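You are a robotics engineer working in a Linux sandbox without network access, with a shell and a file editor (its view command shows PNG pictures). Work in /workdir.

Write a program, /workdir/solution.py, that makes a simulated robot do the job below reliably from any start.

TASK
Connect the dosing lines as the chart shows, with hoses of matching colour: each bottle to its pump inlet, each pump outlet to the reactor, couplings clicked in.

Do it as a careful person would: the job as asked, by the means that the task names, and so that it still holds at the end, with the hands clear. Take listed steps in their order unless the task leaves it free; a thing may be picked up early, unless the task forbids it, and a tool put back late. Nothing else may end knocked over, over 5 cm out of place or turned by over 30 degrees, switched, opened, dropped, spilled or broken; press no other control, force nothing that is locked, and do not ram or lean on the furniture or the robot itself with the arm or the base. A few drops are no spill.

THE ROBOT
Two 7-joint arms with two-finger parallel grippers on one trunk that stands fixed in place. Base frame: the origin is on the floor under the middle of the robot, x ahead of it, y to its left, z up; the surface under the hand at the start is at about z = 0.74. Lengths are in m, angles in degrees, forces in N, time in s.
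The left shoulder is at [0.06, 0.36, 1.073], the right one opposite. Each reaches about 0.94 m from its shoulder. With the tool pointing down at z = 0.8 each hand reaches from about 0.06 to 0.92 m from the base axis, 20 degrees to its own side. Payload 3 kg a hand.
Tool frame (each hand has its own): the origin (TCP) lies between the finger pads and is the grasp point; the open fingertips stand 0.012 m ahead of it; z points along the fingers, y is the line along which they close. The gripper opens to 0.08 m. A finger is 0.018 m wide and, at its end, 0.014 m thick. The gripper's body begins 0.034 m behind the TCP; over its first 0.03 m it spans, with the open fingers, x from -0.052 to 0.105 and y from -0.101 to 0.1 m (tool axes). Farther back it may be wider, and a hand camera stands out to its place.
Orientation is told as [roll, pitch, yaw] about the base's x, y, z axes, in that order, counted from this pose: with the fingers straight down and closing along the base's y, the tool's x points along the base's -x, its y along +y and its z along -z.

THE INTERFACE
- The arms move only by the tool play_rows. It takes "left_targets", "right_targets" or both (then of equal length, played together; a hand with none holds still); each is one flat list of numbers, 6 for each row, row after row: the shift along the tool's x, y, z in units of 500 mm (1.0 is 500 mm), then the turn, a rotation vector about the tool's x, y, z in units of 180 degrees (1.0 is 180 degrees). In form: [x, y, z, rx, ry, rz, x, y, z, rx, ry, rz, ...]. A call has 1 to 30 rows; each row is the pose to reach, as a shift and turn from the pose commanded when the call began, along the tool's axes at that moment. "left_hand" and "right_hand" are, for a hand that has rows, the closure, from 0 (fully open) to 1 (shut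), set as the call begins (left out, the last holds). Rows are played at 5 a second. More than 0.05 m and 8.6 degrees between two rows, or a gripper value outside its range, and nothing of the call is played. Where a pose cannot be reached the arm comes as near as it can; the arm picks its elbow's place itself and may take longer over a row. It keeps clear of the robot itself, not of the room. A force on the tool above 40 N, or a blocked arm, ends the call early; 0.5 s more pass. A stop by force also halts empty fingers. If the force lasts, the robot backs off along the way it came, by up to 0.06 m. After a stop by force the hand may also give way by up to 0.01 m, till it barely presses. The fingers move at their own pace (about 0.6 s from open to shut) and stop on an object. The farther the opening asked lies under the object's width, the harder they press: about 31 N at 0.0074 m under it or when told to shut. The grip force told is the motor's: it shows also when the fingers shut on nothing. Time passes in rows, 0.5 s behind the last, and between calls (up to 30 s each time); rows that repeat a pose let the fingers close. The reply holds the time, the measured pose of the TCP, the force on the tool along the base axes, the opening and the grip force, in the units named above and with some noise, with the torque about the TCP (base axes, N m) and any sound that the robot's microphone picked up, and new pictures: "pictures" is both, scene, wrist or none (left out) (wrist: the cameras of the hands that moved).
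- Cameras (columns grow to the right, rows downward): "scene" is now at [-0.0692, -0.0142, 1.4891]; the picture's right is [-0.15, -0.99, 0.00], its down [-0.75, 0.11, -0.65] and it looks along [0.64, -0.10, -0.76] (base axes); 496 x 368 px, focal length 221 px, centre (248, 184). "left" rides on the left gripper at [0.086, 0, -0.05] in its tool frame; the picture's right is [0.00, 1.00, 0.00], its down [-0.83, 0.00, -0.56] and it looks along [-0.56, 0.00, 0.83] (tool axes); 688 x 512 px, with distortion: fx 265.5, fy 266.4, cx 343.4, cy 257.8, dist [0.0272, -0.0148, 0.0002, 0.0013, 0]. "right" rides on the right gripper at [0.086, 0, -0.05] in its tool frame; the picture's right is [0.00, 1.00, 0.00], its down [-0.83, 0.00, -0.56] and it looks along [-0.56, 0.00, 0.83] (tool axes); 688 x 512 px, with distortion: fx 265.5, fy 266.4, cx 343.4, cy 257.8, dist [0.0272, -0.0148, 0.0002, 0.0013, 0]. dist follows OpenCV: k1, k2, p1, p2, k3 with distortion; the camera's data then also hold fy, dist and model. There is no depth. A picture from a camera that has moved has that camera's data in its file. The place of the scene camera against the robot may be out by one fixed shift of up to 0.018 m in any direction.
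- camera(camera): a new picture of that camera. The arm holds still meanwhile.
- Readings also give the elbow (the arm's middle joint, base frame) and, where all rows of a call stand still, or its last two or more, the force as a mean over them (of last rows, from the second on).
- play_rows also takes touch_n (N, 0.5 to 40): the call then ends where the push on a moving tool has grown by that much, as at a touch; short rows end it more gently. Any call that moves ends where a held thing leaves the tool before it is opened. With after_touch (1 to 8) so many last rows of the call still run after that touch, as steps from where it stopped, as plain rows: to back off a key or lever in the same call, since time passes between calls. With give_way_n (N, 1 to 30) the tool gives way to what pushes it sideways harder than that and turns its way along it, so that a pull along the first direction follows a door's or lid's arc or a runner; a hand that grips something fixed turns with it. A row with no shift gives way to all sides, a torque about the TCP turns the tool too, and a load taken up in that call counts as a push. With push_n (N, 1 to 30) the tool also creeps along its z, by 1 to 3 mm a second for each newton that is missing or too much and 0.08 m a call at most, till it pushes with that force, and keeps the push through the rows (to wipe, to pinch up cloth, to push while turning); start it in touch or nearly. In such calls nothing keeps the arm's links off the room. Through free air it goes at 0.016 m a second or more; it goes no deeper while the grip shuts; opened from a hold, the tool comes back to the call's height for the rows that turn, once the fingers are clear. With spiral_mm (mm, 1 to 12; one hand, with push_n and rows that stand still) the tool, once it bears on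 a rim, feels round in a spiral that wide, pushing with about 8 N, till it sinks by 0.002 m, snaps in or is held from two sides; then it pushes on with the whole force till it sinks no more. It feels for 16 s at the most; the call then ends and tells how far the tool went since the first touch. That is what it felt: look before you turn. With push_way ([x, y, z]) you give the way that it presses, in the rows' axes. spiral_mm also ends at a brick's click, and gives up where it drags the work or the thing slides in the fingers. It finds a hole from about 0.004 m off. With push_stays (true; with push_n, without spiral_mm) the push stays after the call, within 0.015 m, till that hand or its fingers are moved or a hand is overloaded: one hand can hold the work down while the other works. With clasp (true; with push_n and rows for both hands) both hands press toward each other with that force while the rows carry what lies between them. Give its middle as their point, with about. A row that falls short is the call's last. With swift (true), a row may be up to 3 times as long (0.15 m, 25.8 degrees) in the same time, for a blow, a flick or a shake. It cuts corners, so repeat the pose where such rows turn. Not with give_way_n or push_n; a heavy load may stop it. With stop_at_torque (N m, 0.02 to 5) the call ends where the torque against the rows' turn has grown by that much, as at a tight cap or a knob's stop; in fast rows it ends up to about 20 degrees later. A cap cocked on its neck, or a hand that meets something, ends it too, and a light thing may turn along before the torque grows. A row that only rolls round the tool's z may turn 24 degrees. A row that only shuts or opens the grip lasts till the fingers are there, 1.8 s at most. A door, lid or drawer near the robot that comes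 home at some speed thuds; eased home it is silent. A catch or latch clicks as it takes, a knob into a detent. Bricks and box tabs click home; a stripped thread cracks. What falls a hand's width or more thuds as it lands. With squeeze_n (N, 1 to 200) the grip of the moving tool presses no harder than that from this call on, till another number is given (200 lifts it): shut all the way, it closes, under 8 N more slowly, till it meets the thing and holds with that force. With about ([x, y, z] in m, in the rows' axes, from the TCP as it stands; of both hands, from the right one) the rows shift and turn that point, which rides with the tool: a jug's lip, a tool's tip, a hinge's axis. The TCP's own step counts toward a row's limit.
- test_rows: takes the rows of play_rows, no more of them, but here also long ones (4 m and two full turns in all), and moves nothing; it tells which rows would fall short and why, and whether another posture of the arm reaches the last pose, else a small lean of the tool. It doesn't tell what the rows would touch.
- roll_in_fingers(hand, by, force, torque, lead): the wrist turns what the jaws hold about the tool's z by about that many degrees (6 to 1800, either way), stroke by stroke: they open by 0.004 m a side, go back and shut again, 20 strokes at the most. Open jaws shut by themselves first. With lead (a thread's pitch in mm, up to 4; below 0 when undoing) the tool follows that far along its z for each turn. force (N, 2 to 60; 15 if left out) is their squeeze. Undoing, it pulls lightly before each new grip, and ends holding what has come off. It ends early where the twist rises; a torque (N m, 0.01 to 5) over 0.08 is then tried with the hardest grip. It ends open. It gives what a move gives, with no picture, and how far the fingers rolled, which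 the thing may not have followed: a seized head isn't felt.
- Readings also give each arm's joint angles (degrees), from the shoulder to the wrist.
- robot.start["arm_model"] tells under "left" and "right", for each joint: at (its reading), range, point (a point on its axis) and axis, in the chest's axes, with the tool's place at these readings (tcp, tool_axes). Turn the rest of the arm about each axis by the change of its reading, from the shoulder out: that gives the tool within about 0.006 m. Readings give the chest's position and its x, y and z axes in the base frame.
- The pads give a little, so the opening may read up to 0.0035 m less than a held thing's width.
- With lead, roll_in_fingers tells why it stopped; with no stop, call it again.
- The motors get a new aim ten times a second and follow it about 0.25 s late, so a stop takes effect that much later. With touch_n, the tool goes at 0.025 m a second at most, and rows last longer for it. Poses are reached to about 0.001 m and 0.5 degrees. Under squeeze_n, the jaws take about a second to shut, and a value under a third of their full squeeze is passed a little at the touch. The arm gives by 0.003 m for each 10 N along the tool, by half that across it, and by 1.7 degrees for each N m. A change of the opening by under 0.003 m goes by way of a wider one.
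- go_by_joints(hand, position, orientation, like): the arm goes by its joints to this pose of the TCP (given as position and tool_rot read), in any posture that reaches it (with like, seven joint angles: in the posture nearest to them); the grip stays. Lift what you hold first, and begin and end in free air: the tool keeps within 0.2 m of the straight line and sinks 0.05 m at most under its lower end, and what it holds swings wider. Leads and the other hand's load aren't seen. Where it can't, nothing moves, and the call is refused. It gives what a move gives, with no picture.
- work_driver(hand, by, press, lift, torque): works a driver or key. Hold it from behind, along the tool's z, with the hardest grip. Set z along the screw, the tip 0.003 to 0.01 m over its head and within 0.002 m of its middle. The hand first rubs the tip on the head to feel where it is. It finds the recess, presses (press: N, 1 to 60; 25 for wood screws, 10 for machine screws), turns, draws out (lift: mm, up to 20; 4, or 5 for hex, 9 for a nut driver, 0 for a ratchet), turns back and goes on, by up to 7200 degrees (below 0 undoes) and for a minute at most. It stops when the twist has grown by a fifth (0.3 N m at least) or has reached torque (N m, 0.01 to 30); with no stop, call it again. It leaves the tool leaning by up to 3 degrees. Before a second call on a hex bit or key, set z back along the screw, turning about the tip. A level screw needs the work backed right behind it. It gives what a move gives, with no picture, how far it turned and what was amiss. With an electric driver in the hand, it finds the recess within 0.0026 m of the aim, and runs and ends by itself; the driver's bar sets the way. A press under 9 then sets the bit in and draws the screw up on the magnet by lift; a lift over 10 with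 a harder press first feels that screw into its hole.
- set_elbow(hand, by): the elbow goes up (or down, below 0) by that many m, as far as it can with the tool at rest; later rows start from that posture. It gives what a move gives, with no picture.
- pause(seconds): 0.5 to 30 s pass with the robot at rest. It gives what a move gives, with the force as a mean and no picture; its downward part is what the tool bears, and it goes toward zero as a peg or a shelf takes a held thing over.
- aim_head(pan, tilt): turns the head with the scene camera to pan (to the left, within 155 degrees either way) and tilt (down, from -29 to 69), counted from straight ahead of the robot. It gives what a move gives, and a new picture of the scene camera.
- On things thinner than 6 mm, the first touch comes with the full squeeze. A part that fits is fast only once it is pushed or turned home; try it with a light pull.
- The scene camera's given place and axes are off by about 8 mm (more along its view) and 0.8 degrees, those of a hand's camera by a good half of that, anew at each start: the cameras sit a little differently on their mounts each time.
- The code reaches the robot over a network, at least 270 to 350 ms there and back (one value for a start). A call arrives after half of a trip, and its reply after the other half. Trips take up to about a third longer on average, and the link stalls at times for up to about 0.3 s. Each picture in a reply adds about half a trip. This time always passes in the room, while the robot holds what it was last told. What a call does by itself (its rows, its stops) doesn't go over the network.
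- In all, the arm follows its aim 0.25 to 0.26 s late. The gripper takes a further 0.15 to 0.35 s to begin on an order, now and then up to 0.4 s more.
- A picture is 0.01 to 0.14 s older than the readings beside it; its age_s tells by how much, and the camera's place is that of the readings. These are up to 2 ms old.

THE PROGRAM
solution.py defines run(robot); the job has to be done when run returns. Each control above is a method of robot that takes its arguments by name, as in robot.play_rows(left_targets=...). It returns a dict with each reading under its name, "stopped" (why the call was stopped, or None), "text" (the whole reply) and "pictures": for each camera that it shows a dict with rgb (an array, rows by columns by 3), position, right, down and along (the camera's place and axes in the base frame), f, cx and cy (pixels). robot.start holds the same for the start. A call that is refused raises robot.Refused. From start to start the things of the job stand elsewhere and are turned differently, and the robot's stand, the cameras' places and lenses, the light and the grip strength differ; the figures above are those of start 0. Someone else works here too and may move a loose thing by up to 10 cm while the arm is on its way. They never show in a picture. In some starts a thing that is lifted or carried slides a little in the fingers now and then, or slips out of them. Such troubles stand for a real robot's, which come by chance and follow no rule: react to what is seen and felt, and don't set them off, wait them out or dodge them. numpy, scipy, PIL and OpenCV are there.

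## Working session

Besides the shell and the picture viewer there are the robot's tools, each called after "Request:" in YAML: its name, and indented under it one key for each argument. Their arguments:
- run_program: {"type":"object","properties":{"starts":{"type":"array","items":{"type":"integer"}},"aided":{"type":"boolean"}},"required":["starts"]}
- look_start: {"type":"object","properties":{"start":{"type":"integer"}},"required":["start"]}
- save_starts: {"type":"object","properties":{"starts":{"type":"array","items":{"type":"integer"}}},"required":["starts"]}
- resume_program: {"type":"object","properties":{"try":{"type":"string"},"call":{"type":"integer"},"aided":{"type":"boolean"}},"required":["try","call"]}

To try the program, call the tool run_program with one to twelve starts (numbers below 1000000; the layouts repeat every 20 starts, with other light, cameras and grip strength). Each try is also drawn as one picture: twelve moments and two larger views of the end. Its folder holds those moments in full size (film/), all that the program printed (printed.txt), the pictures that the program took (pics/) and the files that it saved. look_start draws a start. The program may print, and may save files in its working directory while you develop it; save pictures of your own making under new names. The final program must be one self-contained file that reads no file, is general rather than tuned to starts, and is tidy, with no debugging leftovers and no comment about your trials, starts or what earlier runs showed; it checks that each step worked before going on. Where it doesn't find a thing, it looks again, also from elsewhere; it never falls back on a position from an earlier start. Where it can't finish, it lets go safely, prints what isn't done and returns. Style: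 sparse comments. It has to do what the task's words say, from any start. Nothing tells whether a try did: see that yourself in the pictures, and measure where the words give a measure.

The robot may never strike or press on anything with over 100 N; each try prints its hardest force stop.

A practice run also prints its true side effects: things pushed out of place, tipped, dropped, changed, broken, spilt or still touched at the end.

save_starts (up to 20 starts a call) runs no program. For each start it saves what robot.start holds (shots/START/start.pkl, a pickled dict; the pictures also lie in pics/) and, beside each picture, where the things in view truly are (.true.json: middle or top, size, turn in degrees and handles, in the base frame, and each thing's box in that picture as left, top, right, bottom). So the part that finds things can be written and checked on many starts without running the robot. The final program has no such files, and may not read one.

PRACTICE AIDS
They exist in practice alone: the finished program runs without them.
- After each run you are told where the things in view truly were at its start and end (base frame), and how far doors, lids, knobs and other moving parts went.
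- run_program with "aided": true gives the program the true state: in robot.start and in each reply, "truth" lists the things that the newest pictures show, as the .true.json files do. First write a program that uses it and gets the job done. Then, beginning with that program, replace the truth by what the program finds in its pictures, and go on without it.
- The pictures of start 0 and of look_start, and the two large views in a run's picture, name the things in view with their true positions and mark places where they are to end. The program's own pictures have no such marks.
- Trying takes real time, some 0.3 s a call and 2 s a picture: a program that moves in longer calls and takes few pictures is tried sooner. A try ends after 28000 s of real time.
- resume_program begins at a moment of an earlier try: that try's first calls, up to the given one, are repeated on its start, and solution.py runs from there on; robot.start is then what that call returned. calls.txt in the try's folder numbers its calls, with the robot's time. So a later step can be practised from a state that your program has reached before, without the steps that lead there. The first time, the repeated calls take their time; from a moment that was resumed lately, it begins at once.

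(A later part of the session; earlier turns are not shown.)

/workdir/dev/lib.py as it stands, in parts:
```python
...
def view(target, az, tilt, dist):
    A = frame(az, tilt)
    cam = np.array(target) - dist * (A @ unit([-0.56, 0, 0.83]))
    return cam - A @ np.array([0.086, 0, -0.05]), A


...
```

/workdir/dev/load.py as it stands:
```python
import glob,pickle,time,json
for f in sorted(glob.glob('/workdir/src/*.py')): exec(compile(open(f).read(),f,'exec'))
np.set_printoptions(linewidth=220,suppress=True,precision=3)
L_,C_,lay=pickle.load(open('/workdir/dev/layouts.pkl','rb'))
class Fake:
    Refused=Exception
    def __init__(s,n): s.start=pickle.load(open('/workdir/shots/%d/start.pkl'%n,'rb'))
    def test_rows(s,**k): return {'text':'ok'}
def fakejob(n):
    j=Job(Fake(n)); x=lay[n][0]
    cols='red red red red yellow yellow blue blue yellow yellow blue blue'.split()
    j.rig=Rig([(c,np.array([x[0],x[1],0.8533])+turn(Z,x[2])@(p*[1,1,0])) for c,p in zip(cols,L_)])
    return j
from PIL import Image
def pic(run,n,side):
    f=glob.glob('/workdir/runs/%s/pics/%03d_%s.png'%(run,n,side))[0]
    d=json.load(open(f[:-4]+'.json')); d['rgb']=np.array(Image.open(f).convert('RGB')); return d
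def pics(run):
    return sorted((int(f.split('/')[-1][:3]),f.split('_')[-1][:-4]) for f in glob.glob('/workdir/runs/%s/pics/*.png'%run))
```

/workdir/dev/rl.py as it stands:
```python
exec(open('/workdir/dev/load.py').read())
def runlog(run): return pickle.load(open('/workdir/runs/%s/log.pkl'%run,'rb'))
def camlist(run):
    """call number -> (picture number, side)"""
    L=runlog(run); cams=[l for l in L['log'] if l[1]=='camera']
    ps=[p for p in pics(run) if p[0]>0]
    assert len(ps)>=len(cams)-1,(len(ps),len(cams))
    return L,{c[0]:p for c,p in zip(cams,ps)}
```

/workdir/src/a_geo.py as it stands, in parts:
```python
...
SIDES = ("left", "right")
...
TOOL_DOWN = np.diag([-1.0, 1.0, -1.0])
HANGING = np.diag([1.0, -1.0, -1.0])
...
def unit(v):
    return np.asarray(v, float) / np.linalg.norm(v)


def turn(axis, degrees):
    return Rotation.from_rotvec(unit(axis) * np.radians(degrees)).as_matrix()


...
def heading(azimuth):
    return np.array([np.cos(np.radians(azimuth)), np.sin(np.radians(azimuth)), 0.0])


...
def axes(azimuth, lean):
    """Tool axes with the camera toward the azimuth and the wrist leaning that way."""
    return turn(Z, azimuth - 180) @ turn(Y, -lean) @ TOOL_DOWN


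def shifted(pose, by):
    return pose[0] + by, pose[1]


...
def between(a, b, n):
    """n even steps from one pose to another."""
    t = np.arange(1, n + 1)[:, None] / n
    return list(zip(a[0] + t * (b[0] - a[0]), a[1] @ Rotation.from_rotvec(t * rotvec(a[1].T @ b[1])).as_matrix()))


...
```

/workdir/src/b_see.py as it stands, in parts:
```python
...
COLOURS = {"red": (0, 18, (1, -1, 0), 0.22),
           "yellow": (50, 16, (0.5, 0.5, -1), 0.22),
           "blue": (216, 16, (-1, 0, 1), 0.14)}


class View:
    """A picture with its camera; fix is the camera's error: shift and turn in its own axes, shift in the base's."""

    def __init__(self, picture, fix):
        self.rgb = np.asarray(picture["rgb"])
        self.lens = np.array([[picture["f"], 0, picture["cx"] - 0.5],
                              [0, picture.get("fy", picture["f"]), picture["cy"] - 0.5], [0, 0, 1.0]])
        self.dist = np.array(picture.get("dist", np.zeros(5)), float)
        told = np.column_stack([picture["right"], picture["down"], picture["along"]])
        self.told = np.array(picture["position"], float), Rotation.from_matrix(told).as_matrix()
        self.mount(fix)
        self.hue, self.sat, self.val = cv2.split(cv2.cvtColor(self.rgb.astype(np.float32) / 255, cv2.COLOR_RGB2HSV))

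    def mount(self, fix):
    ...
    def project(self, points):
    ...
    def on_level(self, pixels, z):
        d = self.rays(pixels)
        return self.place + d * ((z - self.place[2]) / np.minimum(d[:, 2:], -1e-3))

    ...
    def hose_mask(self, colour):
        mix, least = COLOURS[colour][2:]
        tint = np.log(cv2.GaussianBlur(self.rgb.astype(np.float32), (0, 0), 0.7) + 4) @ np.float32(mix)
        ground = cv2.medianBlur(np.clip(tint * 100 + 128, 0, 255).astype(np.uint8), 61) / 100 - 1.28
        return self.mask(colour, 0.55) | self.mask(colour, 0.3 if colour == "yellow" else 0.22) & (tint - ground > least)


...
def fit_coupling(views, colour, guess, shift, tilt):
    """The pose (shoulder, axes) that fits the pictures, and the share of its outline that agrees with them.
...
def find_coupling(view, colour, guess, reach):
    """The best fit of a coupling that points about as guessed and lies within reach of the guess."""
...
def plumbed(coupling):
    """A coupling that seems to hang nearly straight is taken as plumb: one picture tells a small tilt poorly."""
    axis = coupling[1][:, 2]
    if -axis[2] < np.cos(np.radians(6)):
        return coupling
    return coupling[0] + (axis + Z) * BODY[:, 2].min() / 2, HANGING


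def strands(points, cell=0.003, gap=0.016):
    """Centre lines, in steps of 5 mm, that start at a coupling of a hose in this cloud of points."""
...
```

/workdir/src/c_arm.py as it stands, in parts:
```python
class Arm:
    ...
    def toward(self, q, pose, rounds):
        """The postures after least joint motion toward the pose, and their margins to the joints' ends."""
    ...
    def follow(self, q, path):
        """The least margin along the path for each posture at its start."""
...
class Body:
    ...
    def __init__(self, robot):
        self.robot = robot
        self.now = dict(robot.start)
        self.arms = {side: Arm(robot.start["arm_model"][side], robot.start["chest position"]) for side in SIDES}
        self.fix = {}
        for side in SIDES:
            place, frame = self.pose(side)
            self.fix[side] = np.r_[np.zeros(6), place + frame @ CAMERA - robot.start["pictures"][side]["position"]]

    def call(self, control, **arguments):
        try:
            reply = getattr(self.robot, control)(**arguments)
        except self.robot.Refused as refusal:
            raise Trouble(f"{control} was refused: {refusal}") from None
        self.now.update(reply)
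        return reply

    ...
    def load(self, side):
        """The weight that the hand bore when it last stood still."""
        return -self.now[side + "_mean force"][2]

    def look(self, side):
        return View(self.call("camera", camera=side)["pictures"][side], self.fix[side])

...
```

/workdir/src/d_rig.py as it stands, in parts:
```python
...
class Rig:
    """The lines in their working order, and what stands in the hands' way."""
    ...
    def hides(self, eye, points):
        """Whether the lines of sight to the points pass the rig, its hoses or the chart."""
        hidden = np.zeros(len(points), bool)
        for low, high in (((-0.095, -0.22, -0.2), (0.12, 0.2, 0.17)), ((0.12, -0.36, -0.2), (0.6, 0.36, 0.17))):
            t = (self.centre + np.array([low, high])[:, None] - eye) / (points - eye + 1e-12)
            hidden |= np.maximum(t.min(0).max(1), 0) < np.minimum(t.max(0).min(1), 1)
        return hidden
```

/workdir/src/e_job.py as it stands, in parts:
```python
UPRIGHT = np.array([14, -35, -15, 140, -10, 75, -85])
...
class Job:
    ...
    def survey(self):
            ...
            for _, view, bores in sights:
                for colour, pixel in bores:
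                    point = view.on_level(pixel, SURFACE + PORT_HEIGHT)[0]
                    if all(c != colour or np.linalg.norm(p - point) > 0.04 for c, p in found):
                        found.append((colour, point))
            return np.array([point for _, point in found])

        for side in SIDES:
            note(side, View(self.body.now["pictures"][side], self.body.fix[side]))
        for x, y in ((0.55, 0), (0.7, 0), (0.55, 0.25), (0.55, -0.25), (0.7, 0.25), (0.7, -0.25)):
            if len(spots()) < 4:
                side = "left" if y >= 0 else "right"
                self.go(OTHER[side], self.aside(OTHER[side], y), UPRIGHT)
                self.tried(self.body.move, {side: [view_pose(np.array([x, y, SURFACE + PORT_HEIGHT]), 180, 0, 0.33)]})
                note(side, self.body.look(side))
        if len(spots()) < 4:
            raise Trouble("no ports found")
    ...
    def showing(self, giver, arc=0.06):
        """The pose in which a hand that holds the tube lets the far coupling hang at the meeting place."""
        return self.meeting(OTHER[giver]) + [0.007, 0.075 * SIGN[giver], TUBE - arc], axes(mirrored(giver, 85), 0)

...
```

View /tmp/m.png

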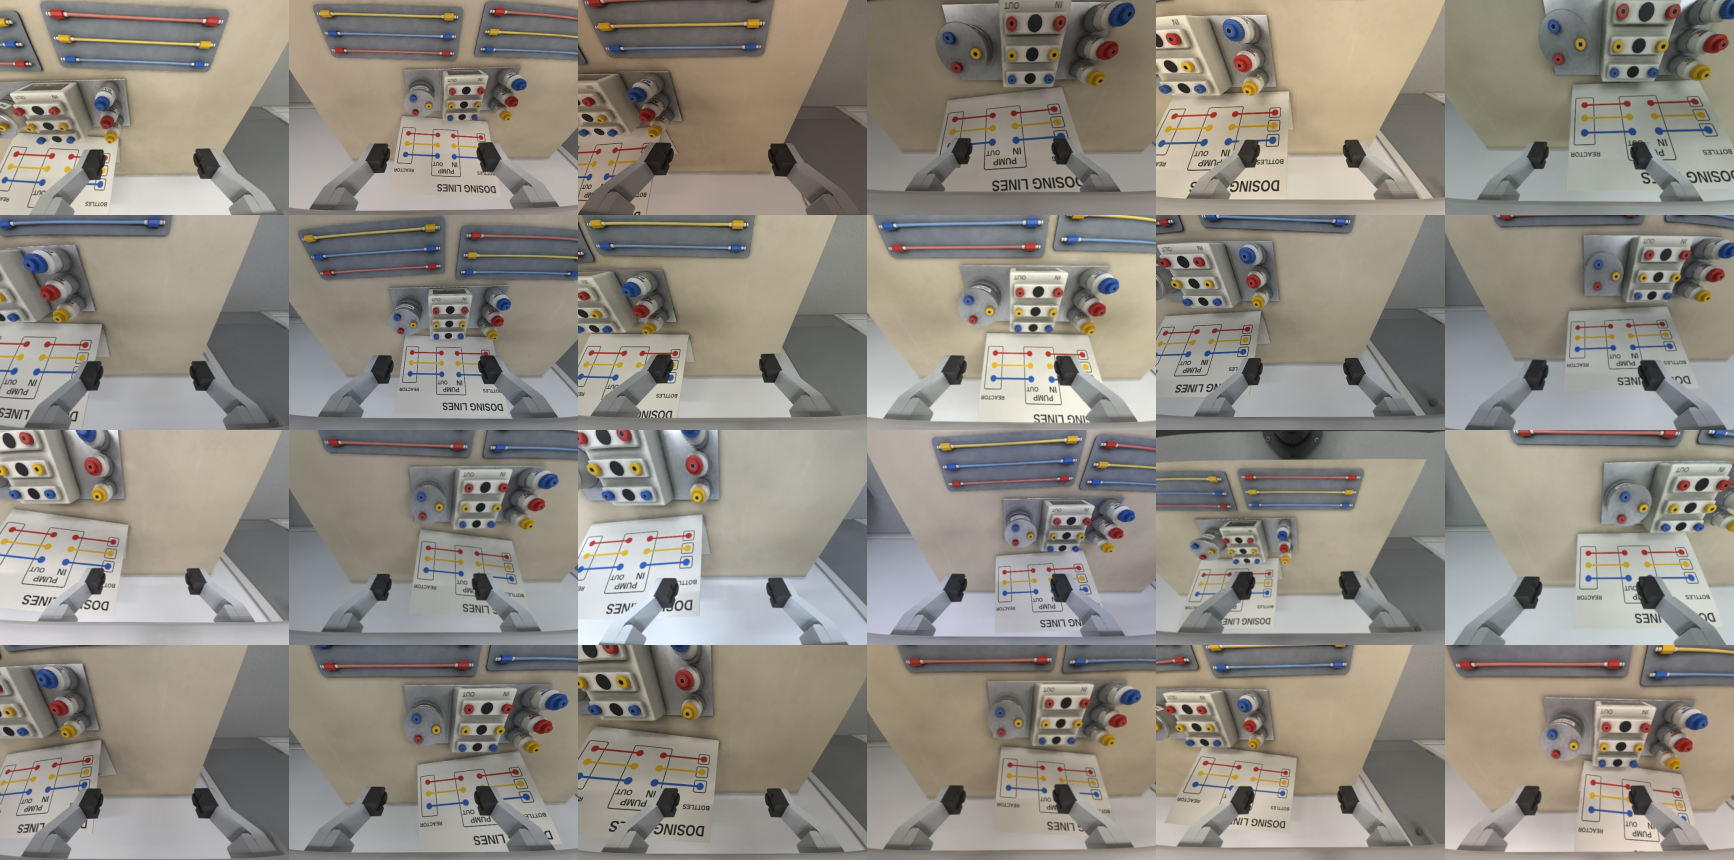

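```bash
cd /workdir
cat > dev/mkbench.py <<'EOF'
exec(open('/workdir/dev/rl.py').read())
import sys
B=[]
for d in sorted(glob.glob('/workdir/runs/%s_start*'%sys.argv[1])):
    run=d.split('/')[-1]
    L,m=camlist(run)
    for n,control,who,now,state in L['log']:
        if control!='camera' or n not in m: continue
        k,side=m[n]
        kind='sight' if 'sight' in who else 'measure' if 'measure' in who else 'lying' if 'lying' in who else None
        if not kind: continue
        pose=np.array(now[side+'_position']),Rotation.from_euler('xyz',now[side+'_tool_rot'],degrees=True).as_matrix()@TOOL_DOWN
        e=dict(run=run,n=n,k=k,side=side,kind=kind,pose=pose,fix=L['fix'][side],held=state['held'].get(side),truth=now.get('truth',[]),ports=L['ports'])
        if kind!='lying':
            c=[t for t in now['truth'] if 'coupling' in t['name']]
            if not c: continue
            t=min(c,key=lambda t:np.linalg.norm(np.array(t['centre'])-pose[0]))
            e.update(colour=t['name'].split()[0],centre=np.array(t['centre']),tilt=t.get('tilt'),yaw=t.get('yaw'))
        B.append(e)
pickle.dump(B,open('/workdir/dev/bench%s.pkl'%sys.argv[1],'wb'))
import collections; print(collections.Counter(e['kind'] for e in B))
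EOF
python3 dev/mkbench.py 019
python3 - <<'EOF'
import re
p='/workdir/src/b_see.py'; s=open(p).read()
s=s.replace('''class View:
    """A picture with its camera; fix is the camera's error: shift and turn in its own axes, shift in the base's."""

    def __init__(self, picture, fix):
        self.rgb = np.asarray(picture["rgb"])
''','''def white_balance(picture):
    """Gains for the three channels that make the picture's commonest grey neutral."""
    rgb = np.asarray(picture["rgb"])[::3, ::3].reshape(-1, 3)
    logs = np.log(rgb[(rgb.min(1) > 30) & (rgb.max(1) < 245)].astype(np.float32))
    tints, cast = logs - logs[:, 1:2], np.zeros(3, np.float32)
    for radius in (0.3, 0.2, 0.1, 0.1, 0.07, 0.07):
        near = tints[np.linalg.norm(tints - cast, axis=1) < radius]
        cast = np.median(near, axis=0) if len(near) else cast
    return np.exp(-cast)


class View:
    """A picture with its camera; fix is the camera's error: shift and turn in its own axes, shift in the base's."""

    def __init__(self, picture, fix, gains):
        self.rgb = np.asarray(picture["rgb"], np.float32) * gains
''').replace('cv2.cvtColor(self.rgb.astype(np.float32) / 255,','cv2.cvtColor(self.rgb / 255,').replace('cv2.GaussianBlur(self.rgb.astype(np.float32), (0, 0), 0.7)','cv2.GaussianBlur(self.rgb, (0, 0), 0.7)')
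open(p,'w').write(s)
p='/workdir/src/c_arm.py'; s=open(p).read()
s=s.replace('''        self.fix = {}
        for side''','''        self.gains = {side: white_balance(robot.start["pictures"][side]) for side in SIDES}
        self.fix = {}
        for side''').replace('''    def look(self, side):
        return View(self.call("camera", camera=side)["pictures"][side], self.fix[side])''','''    def view(self, side, reply):
        return View(reply["pictures"][side], self.fix[side], self.gains[side])

    def look(self, side):
        return self.view(side, self.call("camera", camera=side))''')
open(p,'w').write(s)
p='/workdir/src/e_job.py'; s=open(p).read()
s=s.replace('''View(self.body.now["pictures"][side], self.body.fix[side])''','''self.body.view(side, self.body.robot.start)''')
open(p,'w').write(s)
EOF
cat >> dev/rl.py <<'EOF'
_g={}
def bview(e,wb=True):
    key=e['run'],e['side']
    if key not in _g: _g[key]=white_balance(pic(e['run'],0,e['side']))
    return View(pic(e['run'],e['k'],e['side']),e['fix'],_g[key] if wb else np.ones(3,np.float32))
EOF
cat > dev/bench.py <<'EOF'
exec(open('/workdir/dev/rl.py').read())
import sys
from multiprocessing import Pool
cv2.setNumThreads(1)
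B=[e for e in pickle.load(open('/workdir/dev/bench019.pkl','rb')) if e['kind']!='lying'][::int(sys.argv[1])]
exec(sys.argv[2] if len(sys.argv)>2 else '')
def one(e):
    v=bview(e); rng=np.random.default_rng(e['n'])
    true=e['centre']-0.006*Z-0.0014*Z
    if e['kind']=='sight':
        c,q=find_coupling(v,e['colour'],(true+rng.normal(0,0.002,3),HANGING),0.03); c=plumbed(c)
    else:
        place,frame=e['pose']; sl=e['held'][1] if 41<e['held'][1]<47 else 44
        g=((true-place)@frame*[1,0,1]+turn(Y,sl)@(rng.normal(0,0.001,3)*[1,0,1]))
        c,q=fit_coupling([v],e['colour'],(place+frame@g,frame@turn(Y,sl)),0.004,2)
    err=c[0]-0.006*c[1][:,2]-e['centre']+0.0014*Z
    d=unit((true-v.place)*[1,1,0])
    return np.r_[1000*err@d,1000*err@np.cross(Z,d),1000*err[2],q,np.linalg.norm(true-v.place)]
t=time.time()
with Pool(2) as p: R=np.array(p.map(one,B))
print(time.time()-t)
pickle.dump((B,R),open('/tmp/R.pkl','wb'))
for kind in('sight','measure'):
    for col in COLOURS:
        k=np.array([e['kind']==kind and e['colour']==col for e in B]); r=R[k]
        print(kind,col,len(r),'mean',r[:,:4].mean(0).round(2),'sd',r[:,:4].std(0).round(2),'max',np.abs(r[:,:3]).max(0).round(1),'minq',r[:,3].min().round(2))
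for i in np.argsort(-np.abs(R[:,0]))[:12]: e=B[i]; print(e['run'],e['n'],e['k'],e['side'],e['kind'],e['colour'],e['tilt'],R[i])
EOF
python3 dev/bench.py 2
```

```text
Counter({'lying': 474, 'sight': 365, 'measure': 353})
29.58514952659607
sight red 34 mean [ 0.78  0.03 -0.07  0.93] sd [1.3  0.47 0.56 0.16] max [4.2 1.1 2.3] minq 0.0
sight yellow 57 mean [0.21 0.03 0.11 0.82] sd [2.68 0.5  1.46 0.28] max [13.1  1.9  6.5] minq 0.0
sight blue 89 mean [ 0.13 -0.01  0.26  0.81] sd [2.66 0.65 1.81 0.29] max [9.6 2.8 9.4] minq 0.0
measure red 30 mean [ 0.21 -0.1   0.    0.73] sd [0.47 0.51 0.42 0.07] max [1.1 1.1 0.7] minq 0.62
measure yellow 54 mean [-12.82  -7.92  -0.25   0.61] sd [34.17 31.77  1.14  0.29] max [142.2 125.2   5.3] minq 0.0
measure blue 95 mean [-5.75  5.63 -0.01  0.5 ] sd [14.69 23.83  0.61  0.3 ] max [87.3 67.7  2. ] minq 0.0
019_start4 298 341 left measure yellow 1 [-142.168  -59.344   -1.04     0.       0.251]
019_start5 300 342 left measure yellow 1 [-132.724  -72.824    0.051    0.       0.26 ]
019_start9 297 337 left measure yellow 0 [-110.157  -87.329    0.873    0.       0.264]
019_start14 379 422 left measure yellow 3 [-103.978 -125.22    -1.936    0.       0.31 ]
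019_start7 290 332 right measure blue 0 [-87.285  30.634  -0.608   0.      0.215]
019_start2 268 310 left measure yellow 2 [ -84.353 -105.795    0.025    0.       0.298]
019_start8 366 409 right measure blue 1 [-76.14   39.9     0.903   0.      0.21 ]
019_start12 258 298 left measure yellow 2 [-58.301 -87.851   0.456   0.      0.207]
019_start8 352 394 left measure blue 1 [-48.478 -62.945   0.047   0.      0.233]
019_start7 276 317 left measure blue 0 [-36.413 -57.662   0.389   0.      0.224]
019_start8 379 423 left measure blue 0 [-29.021  53.162  -1.91    0.      0.147]
019_start6 290 332 left measure blue 1 [-28.275  57.39    0.252   0.      0.153]
```

```bash
cd /workdir; sed -i "s/if e\['kind'\]!='lying'\]/if e['kind']!='lying' and np.linalg.norm(e['centre']-e['pose'][0])<(0.04 if e['kind']=='measure' else 0.2) and (e['kind']=='measure' or e['centre'][2]>0.95)]/" dev/bench.py; python3 dev/bench.py 1; python3 dev/bench.py 1 "COLOURS['blue']=(220,30)+COLOURS['blue'][2:]; COLOURS['red']=(0,22)+COLOURS['red'][2:]"
```

```text
56.89443254470825
sight red 64 mean [0.9  0.08 0.02 0.96] sd [1.15 0.44 0.39 0.02] max [4.2 1.  1. ] minq 0.87
sight yellow 90 mean [ 1.04 -0.03 -0.09  0.95] sd [1.48 0.46 0.39 0.02] max [4.9 1.  1.1] minq 0.85
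sight blue 140 mean [0.75 0.02 0.08 0.95] sd [1.78 0.54 0.37 0.03] max [6.3 1.2 1. ] minq 0.81
measure red 62 mean [ 0.31 -0.02 -0.02  0.73] sd [0.66 0.5  0.4  0.07] max [1.9 1.1 0.8] minq 0.59
measure yellow 84 mean [-0.13 -0.03 -0.03  0.75] sd [0.62 0.47 0.41 0.05] max [1.7 1.3 0.8] minq 0.56
measure blue 136 mean [ 0.28  0.02 -0.01  0.67] sd [0.92 0.57 0.37 0.07] max [2.5 1.6 0.8] minq 0.47
019_start10 94 119 right sight blue 1 [ 6.348 -0.706 -0.03   0.959  0.221]
019_start4 98 124 right sight blue 1 [ 5.317 -0.634 -0.243  0.937  0.224]
019_start10 35 45 right sight blue 0 [ 5.13  -0.999  0.794  0.945  0.205]
019_start10 96 121 right sight blue 1 [ 5.084 -0.83  -0.083  0.929  0.199]
019_start4 100 126 right sight blue 1 [ 4.923 -0.607  0.633  0.928  0.198]
019_start6 156 188 right sight yellow 1 [ 4.881 -0.064 -0.244  0.955  0.234]
019_start10 148 181 right sight yellow 1 [ 4.867 -0.46  -0.134  0.968  0.207]
019_start6 35 45 right sight blue 1 [ 4.78  -0.232  0.25   0.935  0.215]
019_start5 94 119 right sight blue 1 [ 4.659 -0.41  -0.105  0.933  0.22 ]
019_start5 96 121 right sight blue 1 [4.528 0.2   0.099 0.937 0.199]
019_start10 210 249 right sight yellow 1 [ 4.456 -0.607 -0.131  0.964  0.22 ]
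019_start10 337 384 right sight red 3 [ 4.227 -0.042 -0.373  0.991  0.208]
57.66357922554016
sight red 64 mean [0.9  0.08 0.02 0.96] sd [1.15 0.44 0.39 0.02] max [4.2 1.  1. ] minq 0.87
sight yellow 90 mean [ 1.04 -0.03 -0.09  0.95] sd [1.48 0.46 0.39 0.02] max [4.9 1.  1.1] minq 0.85
sight blue 140 mean [0.75 0.02 0.08 0.95] sd [1.78 0.54 0.37 0.03] max [6.3 1.2 1. ] minq 0.81
measure red 62 mean [ 0.31 -0.02 -0.02  0.73] sd [0.65 0.52 0.4  0.07] max [1.9 1.1 0.8] minq 0.59
measure yellow 84 mean [-0.13 -0.03 -0.03  0.75] sd [0.62 0.47 0.41 0.05] max [1.7 1.3 0.8] minq 0.56
measure blue 136 mean [ 0.3   0.03 -0.01  0.67] sd [0.93 0.57 0.36 0.07] max [3.7 1.6 0.8] minq 0.47
019_start10 94 119 right sight blue 1 [ 6.348 -0.706 -0.03   0.959  0.221]
019_start4 98 124 right sight blue 1 [ 5.317 -0.634 -0.243  0.937  0.224]
019_start10 35 45 right sight blue 0 [ 5.13  -0.999  0.794  0.945  0.205]
019_start10 96 121 right sight blue 1 [ 5.084 -0.83  -0.083  0.929  0.199]
019_start4 100 126 right sight blue 1 [ 4.923 -0.607  0.633  0.928  0.198]
019_start6 156 188 right sight yellow 1 [ 4.881 -0.064 -0.244  0.955  0.234]
019_start10 148 181 right sight yellow 1 [ 4.867 -0.46  -0.134  0.968  0.207]
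019_start6 35 45 right sight blue 1 [ 4.78  -0.232  0.25   0.935  0.215]
019_start5 94 119 right sight blue 1 [ 4.659 -0.41  -0.105  0.933  0.22 ]
019_start5 96 121 right sight blue 1 [4.528 0.2   0.099 0.937 0.199]
019_start10 210 249 right sight yellow 1 [ 4.456 -0.607 -0.131  0.964  0.22 ]
019_start10 337 384 right sight red 3 [ 4.227 -0.042 -0.373  0.991  0.208]
```

```bash
cd /workdir; sed -i 's/"blue": (216, 16,/"blue": (219, 20,/' src/b_see.py; cat > dev/bench2.py <<'EOF'
exec(open('/workdir/dev/rl.py').read())
import sys
from multiprocessing import Pool
cv2.setNumThreads(1)
B=[e for e in pickle.load(open('/workdir/dev/bench019.pkl','rb')) if e['kind']=='lying']
seen=set(); B2=[]
for e in B:
    key=(e['run'],e['side'],tuple(e['pose'][0].round(2)),len([t for t in e['truth'] if 'coupling' in t['name'] and t['centre'][2]<0.77]))
    if key not in seen: seen.add(key); B2.append(e)
B=B2[::int(sys.argv[1])]
exec(sys.argv[2] if len(sys.argv)>2 else '')
def one(e):
    v=bview(e); rig=Rig(e['ports']); out=[]
    for col in COLOURS:
        hs=find_hoses(v,col,rig)
        cs=[np.array(t['centre']) for t in e['truth'] if t['name']==col+' coupling' and t['centre'][2]<0.77]
        used=set()
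        for h in hs:
            way=unit(h[2]-h[12]); 
            d=[np.linalg.norm((c-h[0])[:2]) for c in cs]
            if not d or min(d)>0.04: out.append(('false',col,h[0].round(3),len(h))); continue
            i=int(np.argmin(d)); used.add(i); c=cs[i]
            hh=[t for t in e['truth'] if t['name']==col+' hose']
            lat=np.nan
            if hh:
                t=min(hh,key=lambda t:min(np.linalg.norm(np.array(k)-c) for k in t['corners'])); a,b=np.array(t['corners'][0]),np.array(t['corners'][2])
                lat=np.cross(unit((b-a)[:2]),(h[19]-a)[:2])
            out.append(('ok',col,1000*(h[0]-c)@way,1000*lat,np.linalg.norm(v.place-h[19]),len(h)))
        for i,c in enumerate(cs):
            px=v.project(c)[0]
            if i not in used and 15<px[0]<673 and 25<px[1]<490 and np.linalg.norm(c-v.place)<0.6: out.append(('miss',col,c,px.round(),np.linalg.norm(c-v.place).round(2)))
    return out
t=time.time()
with Pool(2) as p: R=p.map(one,B)
print(len(B),time.time()-t)
for col in COLOURS:
    for near in (1,0):
        r=np.array([o[2:] for r in R for o in r if o[0]=='ok' and o[1]==col and (o[4]<0.25)==near])
        print(col,near,len(r),'along',r[:,0].mean().round(1),r[:,0].min().round(1),r[:,0].max().round(1),'lat',np.nanstd(r[:,1]).round(1),np.nanmax(np.abs(r[:,1])).round(1),'len',r[:,3].max())
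F=[(e['run'],e['k'],e['side'],o) for e,r in zip(B,R) for o in r if o[0]=='false']; M=[(e['run'],e['k'],e['side'],e['pose'][0][2].round(2),o) for e,r in zip(B,R) for o in r if o[0]=='miss']
print(len(F),'false',len(M),'miss',len([m for m in M if m[3]>1]))
for f in F[:15]: print(f)
for f in [m for m in M if m[3]>1][::6][:20]: print(f)
EOF
python3 - <<'EOF'
p='/workdir/src/b_see.py'; s=open(p).read()
s+='''

def find_hoses(view, colour, rig):
    """The centre lines of the loose hoses that the picture shows on the table."""
    pixels = np.argwhere(view.hose_mask(colour))[:, ::-1]
    if not len(pixels):
        return []
    points = view.on_level(pixels, rig.table + 0.012)
    return strands(points[(np.linalg.norm(points - view.place, axis=1) < 0.75) & ~rig.hides(view.place, points)])
'''
open(p,'w').write(s)
EOF
python3 dev/bench2.py 1
python3 - <<'EOF'
exec(open('/workdir/dev/rl.py').read())
for d in sorted(glob.glob('/workdir/runs/019_start*')):
    L=runlog(d.split('/')[-1]); last={}
    for n,control,who,now,state in L['log']:
        if control!='camera': continue
        for t in now.get('truth',[]):
            if 'hose' in t['name'] and t['top_z']<0.765:
                key=(t['name'],t['centre'][1]>L['ports'][0][1][1]-0.02); c=np.array(t['centre'])
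                if key in last and np.linalg.norm(last[key]-c)>0.004: print(d[-8:],n,key,last[key],c)
                last[key]=c
print({t['name'] for l in L['log'] for t in l[3].get('truth',[])})
EOF
```

```text
173 10.610694408416748
red 1 33 along 4.1 -10.9 13.0 lat 0.8 1.6 len 82.0
red 0 156 along 7.2 -5.8 34.3 lat 0.9 2.8 len 81.0
yellow 1 55 along 1.4 -15.3 13.4 lat 0.8 1.6 len 82.0
yellow 0 272 along 8.0 -3.4 37.8 lat 0.9 2.9 len 84.0
blue 1 30 along 1.8 -14.5 6.9 lat 0.6 1.4 len 83.0
blue 0 147 along 9.5 -2.0 32.8 lat 0.8 2.1 len 81.0
220 false 81 miss 8
('019_start0', 30, 'left', ('false', 'red', array([ 0.496, -0.189,  0.75 ]), 36))
('019_start0', 31, 'right', ('false', 'red', array([ 0.506, -0.183,  0.75 ]), 77))
('019_start0', 31, 'right', ('false', 'red', array([ 0.489, -0.557,  0.75 ]), 77))
('019_start0', 34, 'right', ('false', 'red', array([ 0.49 , -0.558,  0.75 ]), 48))
('019_start0', 97, 'left', ('false', 'red', array([ 0.496, -0.189,  0.75 ]), 35))
('019_start0', 98, 'right', ('false', 'red', array([ 0.505, -0.182,  0.75 ]), 77))
('019_start0', 98, 'right', ('false', 'red', array([ 0.49 , -0.557,  0.75 ]), 77))
('019_start0', 101, 'left', ('false', 'red', array([ 0.507, -0.189,  0.75 ]), 49))
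('019_start0', 157, 'left', ('false', 'red', array([ 0.495, -0.192,  0.75 ]), 35))
('019_start0', 158, 'right', ('false', 'red', array([ 0.505, -0.183,  0.75 ]), 77))
('019_start0', 158, 'right', ('false', 'red', array([ 0.49 , -0.557,  0.75 ]), 77))
('019_start0', 162, 'right', ('false', 'red', array([ 0.491, -0.556,  0.75 ]), 55))
('019_start0', 216, 'left', ('false', 'red', array([ 0.495, -0.189,  0.75 ]), 36))
('019_start0', 217, 'right', ('false', 'red', array([ 0.505, -0.182,  0.75 ]), 77))
('019_start0', 217, 'right', ('false', 'red', array([ 0.49 , -0.557,  0.75 ]), 77))
('019_start4', 101, 'right', np.float64(1.13), ('miss', 'yellow', array([ 0.303, -0.025,  0.754]), array([384., 351.]), np.float64(0.58)))
('019_start7', 226, 'left', np.float64(1.13), ('miss', 'yellow', array([ 0.282, -0.218,  0.754]), array([296., 364.]), np.float64(0.6)))
{'red hose', 'blue coupling', 'yellow coupling', 'blue hose', 'yellow hose', 'red coupling'}/workdir/dev/bench2.py:27: DeprecationWarning: Arrays of 2-dimensional vectors are deprecated. Use arrays of 3-dimensional vectors instead. (deprecated in NumPy 2.0)
  lat=np.cross(unit((b-a)[:2]),(h[19]-a)[:2])
/workdir/dev/bench2.py:27: DeprecationWarning: Arrays of 2-dimensional vectors are deprecated. Use arrays of 3-dimensional vectors instead. (deprecated in NumPy 2.0)
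  lat=np.cross(unit((b-a)[:2]),(h[19]-a)[:2])
```

```bash
cd /workdir; python3 - <<'EOF'
p='/workdir/dev/bench2.py'; s=open(p).read()
s=s.replace("if not d or min(d)>0.04: out.append(('false',col,h[0].round(3),len(h))); continue","""if not d or min(d)>0.04:
                ends=[np.array(k) for t in lay[int(e['run'].split('start')[1])%20][1] if t['name']==col+' hose' for k in t['corners']]
                if min(np.linalg.norm(k-h[7]) for k in ends)>0.04: out.append(('false',col,h[0].round(3),len(h)))
                continue""").replace("lat=np.cross(unit((b-a)[:2]),(h[19]-a)[:2])","lat=np.cross(unit(b-a),h[19]-a)[2]")
open(p,'w').write(s)
EOF
python3 dev/bench2.py 1 | tail -22; python3 -c "
import pickle
L,C,lay=pickle.load(open('/workdir/dev/layouts.pkl','rb')); print([len(l[1]) for l in lay])"
```

```text
173 9.925093412399292
red 1 33 along 4.1 -10.9 13.0 lat 0.8 1.6 len 82.0
red 0 156 along 7.2 -5.8 34.3 lat 0.9 2.8 len 81.0
yellow 1 55 along 1.4 -15.3 13.4 lat 0.8 1.6 len 82.0
yellow 0 272 along 8.0 -3.4 37.8 lat 0.9 2.9 len 84.0
blue 1 30 along 1.8 -14.5 6.9 lat 0.6 1.4 len 83.0
blue 0 147 along 9.5 -2.0 32.8 lat 0.8 2.1 len 81.0
11 false 81 miss 8
('019_start1', 35, 'left', ('false', 'blue', array([ 0.358, -0.268,  0.75 ]), 49))
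('019_start10', 30, 'left', ('false', 'blue', array([ 0.355, -0.346,  0.75 ]), 37))
('019_start10', 98, 'right', ('false', 'yellow', array([0.349, 0.106, 0.75 ]), 40))
('019_start14', 292, 'left', ('false', 'red', array([ 0.391, -0.387,  0.75 ]), 40))
('019_start6', 237, 'left', ('false', 'red', array([ 0.389, -0.247,  0.75 ]), 33))
('019_start7', 167, 'left', ('false', 'red', array([ 0.385, -0.427,  0.75 ]), 45))
('019_start7', 226, 'left', ('false', 'yellow', array([ 0.284, -0.297,  0.75 ]), 27))
('019_start8', 31, 'left', ('false', 'yellow', array([ 0.291, -0.39 ,  0.75 ]), 33))
('019_start9', 101, 'right', ('false', 'yellow', array([0.331, 0.247, 0.75 ]), 39))
('019_start9', 175, 'right', ('false', 'yellow', array([0.335, 0.246, 0.75 ]), 38))
('019_start9', 183, 'left', ('false', 'yellow', array([ 0.299, -0.433,  0.75 ]), 84))
('019_start4', 101, 'right', np.float64(1.13), ('miss', 'yellow', array([ 0.303, -0.025,  0.754]), array([384., 351.]), np.float64(0.58)))
('019_start7', 226, 'left', np.float64(1.13), ('miss', 'yellow', array([ 0.282, -0.218,  0.754]), array([296., 364.]), np.float64(0.6)))
[6, 6, 6, 6, 6, 6, 6, 6, 6, 6, 6, 6, 6, 6, 6, 6, 6, 6, 6, 6]
```

```bash
cd /workdir; cat > dev/t32.py <<'EOF'
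exec(open('/workdir/dev/rl.py').read())
j=fakejob(4); arm=j.body.arms['left']
# own-side reach: best margin over elbow swings for a vertical stroke of the left hand at (x,y)
for lean in (0,15,-15,-30):
  print('lean',lean)
  for x in (0.28,0.30,0.32,0.34,0.36):
    row=[]
    for y in (0.16,0.2,0.24,0.28,0.32,0.36,0.4,0.44):
        g=np.array([x,y,0.76]),axes(90,lean)
        path=[(np.array([0.38,y,1.13]),g[1]),shifted(g,0.3*Z+0.6*(0.41-x)*X),shifted(g,-0.12*g[1][:,2]),g,shifted(g,0.1*Z),shifted(g,0.31*Z+0.5*(0.41-x)*X-0.05*Y),j.showing('left')]
        starts = arm.toward(UPRIGHT[None].astype(float), path[0], 15)[0]
        for _ in range(16):
            ends = arm.toward(starts[[0, -1]] + np.outer([-5, 5], [-1, 0, 1, 0, 0, 0, 0]), path[0], 3)[0]
            starts = np.vstack([ends[0], starts, ends[1]])
        m=arm.follow(starts,path)
        row.append('%4d/%4d(%3d)'%(m[16],m.max(),m.argmax()-16))
    print(x,*row)
print(starts[::4].round())
EOF
time python3 dev/t32.py
```

```text
lean 0
0.28    0/   5( 16)   -4/   0( 16)   -8/  -3( 16)  -11/  -9( 11)  -13/  -7(-16)  -50/  -8(-16)  -78/  -7(-16)  -10/  -4(-16)
0.3    2/   7( 16)   -2/   2( 16)   -5/   0( 16)   -8/  -3(-16)  -10/  -4(-16)  -10/  -4(-16)   -9/  -3(-16)   -7/  -1(-16)
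0.32    4/   9( 16)    0/   5( 16)   -2/   1( 16)   -4/   0(-16)   -6/   0(-16)   -6/   0(-16)  -15/   0(-16)  -35/   2(-16)
0.34    7/  12( 16)    3/   6( 16)    0/   0(  3)   -1/   3(-16)   -3/   2(-16)   -3/   2(-16)  -16/   3(-16)  -35/   5(-16)
0.36   10/  14( 16)    6/  10( 16)    3/   4( -4)    1/   6(-16)    0/   6(-16)   -5/   6(-16)  -17/   7(-16)  -28/   8(-16)
lean 15
0.28  -21/  -1( 16)  -49/  -5( 16)  -40/  -9( 10)  -39/  -9(-16)  -54/  -9(-16)  -60/  -7(-16)  -40/  -4(-16)  -40/  -1(-16)
0.3   -4/  -1(  8)  -60/  -3(  9)  -43/  -6( 10)  -35/  -5(-16)  -35/  -5(-16)  -47/  -3(-16)  -38/  -1(-16)  -35/   1(-16)
0.32   -1/   3( 13)   -8/   0(  9)  -92/  -2( 10)  -42/  -2(-16)  -36/  -1( 16)  -37/   0(-16)  -41/   1(-16)  -44/   4(-16)
0.34    2/   6( 13)    0/   3( 13)   -2/   2( 15)  -27/   1( 15)  -71/   1(-16)  -54/   2(-16) -132/   4(-16)  -78/   7(-16)
0.36    5/   8( 12)    2/   6( 13)    1/   5( 14)    0/   4( 15)   -2/   4(-16)  -11/   6(-16)  -17/   8(-16)  -12/  10(-16)
lean -15
0.28    6/  10( 16)    1/   4( 16)   -3/   0( 16)   -7/  -2(-12)  -12/  -5(-16)  -37/  -6(-16)  -61/  -7(-16)  -14/  -7(-16)
0.3    9/  12( 16)    4/   7( 16)    0/   2(-11)   -4/   0(-11)   -6/  -2(-11)  -14/  -3(-16)  -11/  -3(-16)   -8/  -3(-16)
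0.32   11/  14( 16)    6/   9( 16)    2/   5(-11)    0/   2(-10)   -3/   1(-16)   -4/   0(-16)   -4/   0(-16)   -4/   0(-16)
0.34   14/  16( 16)    9/  11( 16)    5/   7(-10)    2/   5(-10)    0/   4(-16)   -1/   4(-16)   -1/   3(-16)   -1/   3(-16)
0.36   17/  19( 16)   12/  14( 16)    8/  10( 16)    5/   7( -9)    3/   8(-16)    2/   7(-16)    2/   7(-16)    2/   7(-16)
lean -30
0.28   15/  16( 16)    9/  10(-14)    4/   6(-14)    0/   2(-13)   -4/   0(-12)   -7/  -3(-12)   -9/  -5(-16)   -9/  -6(-16)
0.3   17/  18( 16)   11/  12(-13)    6/   8(-13)    2/   5(-13)   -1/   2(-12)   -3/   0(-11)   -5/  -2(-16)   -5/  -2(-16)
0.32   19/  20( 16)   14/  15(-12)    9/  11(-13)    5/   7(-13)    2/   5(-12)    0/   2(-11)   -1/   1(-16)   -1/   0(-16)
0.34   22/  22(  6)   17/  17(-11)   12/  13(-12)    8/  10(-12)    5/   8(-12)    3/   6(-12)    1/   4(-16)    1/   4(-16)
0.36   25/  25(  7)   20/  20(  7)   15/  16(-11)   11/  12(-12)    8/  10(-12)    6/   8(-11)    5/   8(-16)    4/   7(-16)
[[  62.  -62.  -40.  147.  -58.  108.  -52.]
 [  51.  -55.  -35.  148.  -53.   99.  -57.]
 [  38.  -49.  -27.  149.  -47.   91.  -63.]
 [  23.  -45.  -16.  150.  -41.   83.  -69.]
 [   7.  -43.   -4.  151.  -33.   77.  -77.]
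 [  -9.  -44.    9.  152.  -25.   72.  -85.]
 [ -23.  -47.   21.  153.  -16.   68.  -93.]
 [ -35.  -51.   30.  153.   -6.   67. -101.]
 [ -45.  -57.   38.  153.    3.   66. -110.]]
real	0m5.504s
user	0m5.623s
sys	0m0.041s
```

```bash
cd /workdir; cat > dev/t33.py <<'EOF'
exec(open('/workdir/dev/rl.py').read())
j=fakejob(4); arm=j.body.arms['left']
ys=np.arange(-0.5,0.61,0.1)
print('    ',*['%10.2f   '%y for y in ys])
for az in (90,270):
 for lean in (0,15,-15,-30):
  print('az',az,'lean',lean)
  for x in (0.28,0.34,0.42):
    row=[]
    for y in ys:
        g=np.array([x,y,0.76]),axes(az,lean); way=heading(az)
        best=None
        for q7 in ((-85,) if az==90 else (-200,90)):
          path=[shifted(g,0.36*Z+0.6*(0.41-x)*X),shifted(g,-0.12*g[1][:,2]),g,shifted(g,0.1*Z),shifted(g,0.31*Z+0.5*(0.41-x)*X-0.05*way)]
          q=UPRIGHT[None].astype(float)
          for p in between((np.array([.45,.35,1.15]),axes(90,0)),(path[0][0],axes(90,0)),8): q=arm.toward(q,p,3)[0]
          if az==270: q[0,6]+=180*np.sign(q7)
          starts = arm.toward(q, path[0], 15)[0]
          for _ in range(9):
            ends = arm.toward(starts[[0, -1]] + np.outer([-5, 5], [-1, 0, 1, 0, 0, 0, 0]), path[0], 3)[0]
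            starts = np.vstack([ends[0], starts, ends[1]])
          m=arm.follow(starts,path)
          if best is None or m.max()>best.max(): best=m
        m=best
        row.append('%4d/%3d(%2d)'%(m[9],m.max(),m.argmax()-9))
    print(x,*row)
EOF
time python3 dev/t33.py
```

```text
          -0.50         -0.40         -0.30         -0.20         -0.10         -0.00          0.10          0.20          0.30          0.40          0.50          0.60   
az 90 lean 0
0.28 -524/-524(-4) -290/-289(-3)   41/ 42(-6)   52/ 52(-5)   38/ 39( 9)   21/ 21( 1)    7/  7(-9)   -4/ -4( 1)  -12/-10(-9)  -70/-10(-6)  -40/ -1(-9)  -58/ 10(-9)
0.34 -704/-704(-2) -333/-326(-3)   28/ 29(-6)   52/ 52(-5)   44/ 45( 9)   28/ 28( 8)   14/ 14(-9)    3/  4(-5)   -2/ -2( 6)  -17/ -2( 1)  -35/  6(-9)  -79/ 16(-9)
0.42 -784/-774(-3) -398/-398(-4)  -24/-21(-5)   51/ 52(-4)   52/ 53(-4)   38/ 39( 9)   25/ 25( 9)   16/ 16(-8)   11/ 11(-5)   10/ 10(-2)   15/ 16(-9)   22/ 25(-9)
az 90 lean 15
0.28 -471/-446( 3)  -52/-46( 5)   49/ 51(-8)   39/ 43( 9)   25/ 26(-9)   12/ 13( 8)    0/  1( 5)  -41/ -7( 9)  -46/-25( 9)  -38/-11(-9)  -20/  3(-9)    1/ 15(-9)
0.34 -501/-500(-8)  -97/-90(-7)   46/ 48(-7)   43/ 48( 9)   31/ 32(-9)   18/ 18(-4)    7/  9( 9)    0/  2( 9) -178/ -1( 9)  -36/  1(-9)  -37/ 10(-9)  -20/ 21(-9)
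0.42 -598/-585(-9) -191/-190(-6)   40/ 42(-6)   49/ 52(-8)   41/ 43(-9)   29/ 29(-9)   19/ 19( 5)   13/ 14( 9)   11/ 12( 9)   12/ 13( 9)   18/ 20(-9)   28/ 29(-9)
az 90 lean -15
0.28 -703/-703( 8) -527/-513( 5) -126/-124( 9)   51/ 51(-6)   49/ 50( 7)   31/ 32( 8)   15/ 15(-9)    1/  2(-9)   -9/ -5(-9)  -73/-10(-6)   -9/ -6(-9)  -32/  2(-9)
0.34 -899/-899( 0) -569/-569( 8) -182/-175( 9)   50/ 50(-6)   52/ 52(-9)   37/ 38( 9)   22/ 22( 7)    9/ 10(-9)    1/  3(-9)   -1/  1(-9)    0/  3(-7) -170/ 10(-9)
0.42 -965/-956( 1) -620/-620( 4) -256/-255( 8)   45/ 46(-4)   52/ 52(-9)   47/ 48( 9)   33/ 34( 9)   22/ 22( 6)   14/ 15(-7)   12/ 13(-6)   13/ 14(-5)   18/ 18(-3)
az 90 lean -30
0.28 -887/-887(-8) -751/-736( 9) -368/-367( 9)   15/ 17(-9)   52/ 52(-9)   41/ 43( 9)   24/ 25( 7)    9/ 10(-9)   -2/  0(-9)   -9/ -6(-9)   -9/ -7(-6)   -2/ -2(-2)
0.34 -1085/-1085( 0) -783/-782( 8) -397/-396( 8)  -23/  4( 8)   51/ 52(-9)   47/ 49( 9)   31/ 32( 8)   17/ 17(-9)    6/  8(-9)    1/  3(-9)    1/  3(-7)    6/  6(-4)
0.42 -1141/-1133( 1) -819/-819( 6) -473/-453( 9)  -85/-85( 6)   50/ 52(-4)   52/ 53(-8)   41/ 43( 9)   28/ 29( 8)   19/ 20(-4)   14/ 16(-9)   14/ 15(-9)   17/ 18(-8)
az 270 lean 0
0.28 -405/-404( 8) -152/-150( 1)   10/ 20( 9)    2/ 12( 9)   -8/ -4(-7)  -20/ -9(-6)  -35/-17(-5)   -7/ -7(-1)  -12/-11( 9)  -70/-10(-6)  -40/ -2(-9)  -58/ 10(-9)
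0.34 -503/-503( 0) -174/-174( 0)    8/ 17( 9)    0/ 11( 9)  -10/ -7(-6)  -21/-13(-5)  -27/-13(-3)   -6/  0(-1)   -2/ -2( 6)  -17/ -2( 1)  -35/  2( 5)  -43/ 14(-7)
0.42 -591/-579(-1) -216/-216( 0)    5/ 13( 9)   -2/  9( 9)  -12/-11(-4)  -25/-16(-3)  -13/ -7(-2)    4/  4( 0)   11/ 11(-1)   10/ 10(-2)   15/ 15( 1)   23/ 23(-1)
az 270 lean 15
0.28 -580/-580( 0) -331/-331( 0)  -27/-11( 2)    8/ 20( 9)    0/  0(-5)  -10/ -2(-9)  -22/ -5(-9)  -59/-11( 9)  -46/-24(-9)  -73/-39(-7)  -53/-26(-9)  -47/ -4(-9)
0.34 -718/-713(-2) -369/-369( 0)  -48/-48( 0)    6/ 17( 9)   -1/  2( 9)  -11/ -4(-9)  -22/ -7(-9)  -33/-12(-9)  -45/-23(-9)  -45/-21( 9)  -38/ -9(-7) -165/  9(-4)
0.42 -842/-832(-1) -470/-469(-4) -106/-91( 1)    2/ 13( 9)   -4/  3( 9)  -13/ -9(-7)  -23/-13(-7)  -33/-18(-7)  -29/-13(-6)  -23/ -6(-6)   -8/  6(-4)   18/ 18(-3)
az 270 lean -15
0.28 -235/-235( 0)   10/ 15( 9)    5/ 20( 9)   -8/ -5( 9)  -22/-18(-2)   -7/  1( 6)    0/  1( 5)  -37/ -7( 9)  -46/-25( 9)  -38/-11(-9)  -20/  3(-9)    1/ 15(-9)
0.34 -327/-327( 0)  -31/ 11( 9)    2/ 17( 9)  -10/ -1( 9)  -15/-15( 0)   -5/  0( 5)    2/  9( 9)    0/  2( 9) -178/ -1( 9)  -36/  1(-9)  -37/ 10(-9)   -9/ 21(-9)
0.42 -399/-385( 1)  -24/-23(-4)    0/ 14( 9)  -12/  0( 9)  -14/-14( 1)   -4/  0( 4)    4/ 17( 9)   13/ 14( 9)   10/ 12( 9)   13/ 14( 9)   20/ 21(-9)   31/ 31(-1)
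az 270 lean -30
0.28  -90/-90( 0)    7/ 20( 9)   -7/ 12( 9)  -14/-13(-9)   -2/  0( 2)    5/ 11( 6)   -3/  0( 9)  -19/ -8( 9)  -12/ -9( 9)   -5/ -3(-9)    6/  8(-9)   20/ 22(-9)
0.34 -132/-132( 0)    4/ 17( 9)   -9/  9( 9)  -13/-10(-9)    0/  8( 9)    7/ 17( 8)    6/  8( 9)  -57/  2( 9)  -20/  1( 9)   -6/  5( 9)   -8/ 15(-9)   13/ 29( 1)
0.42 -219/-218(-1)  -40/-40( 9)  -14/  6( 9)  -12/ -7(-9)    1/  7( 9)    9/ 20( 9)   16/ 18( 9)   12/ 14( 9)   12/ 14( 9)   17/ 18( 9)   27/ 27( 0)   40/ 40( 0)
real	0m10.562s
user	0m10.684s
sys	0m0.075s
```

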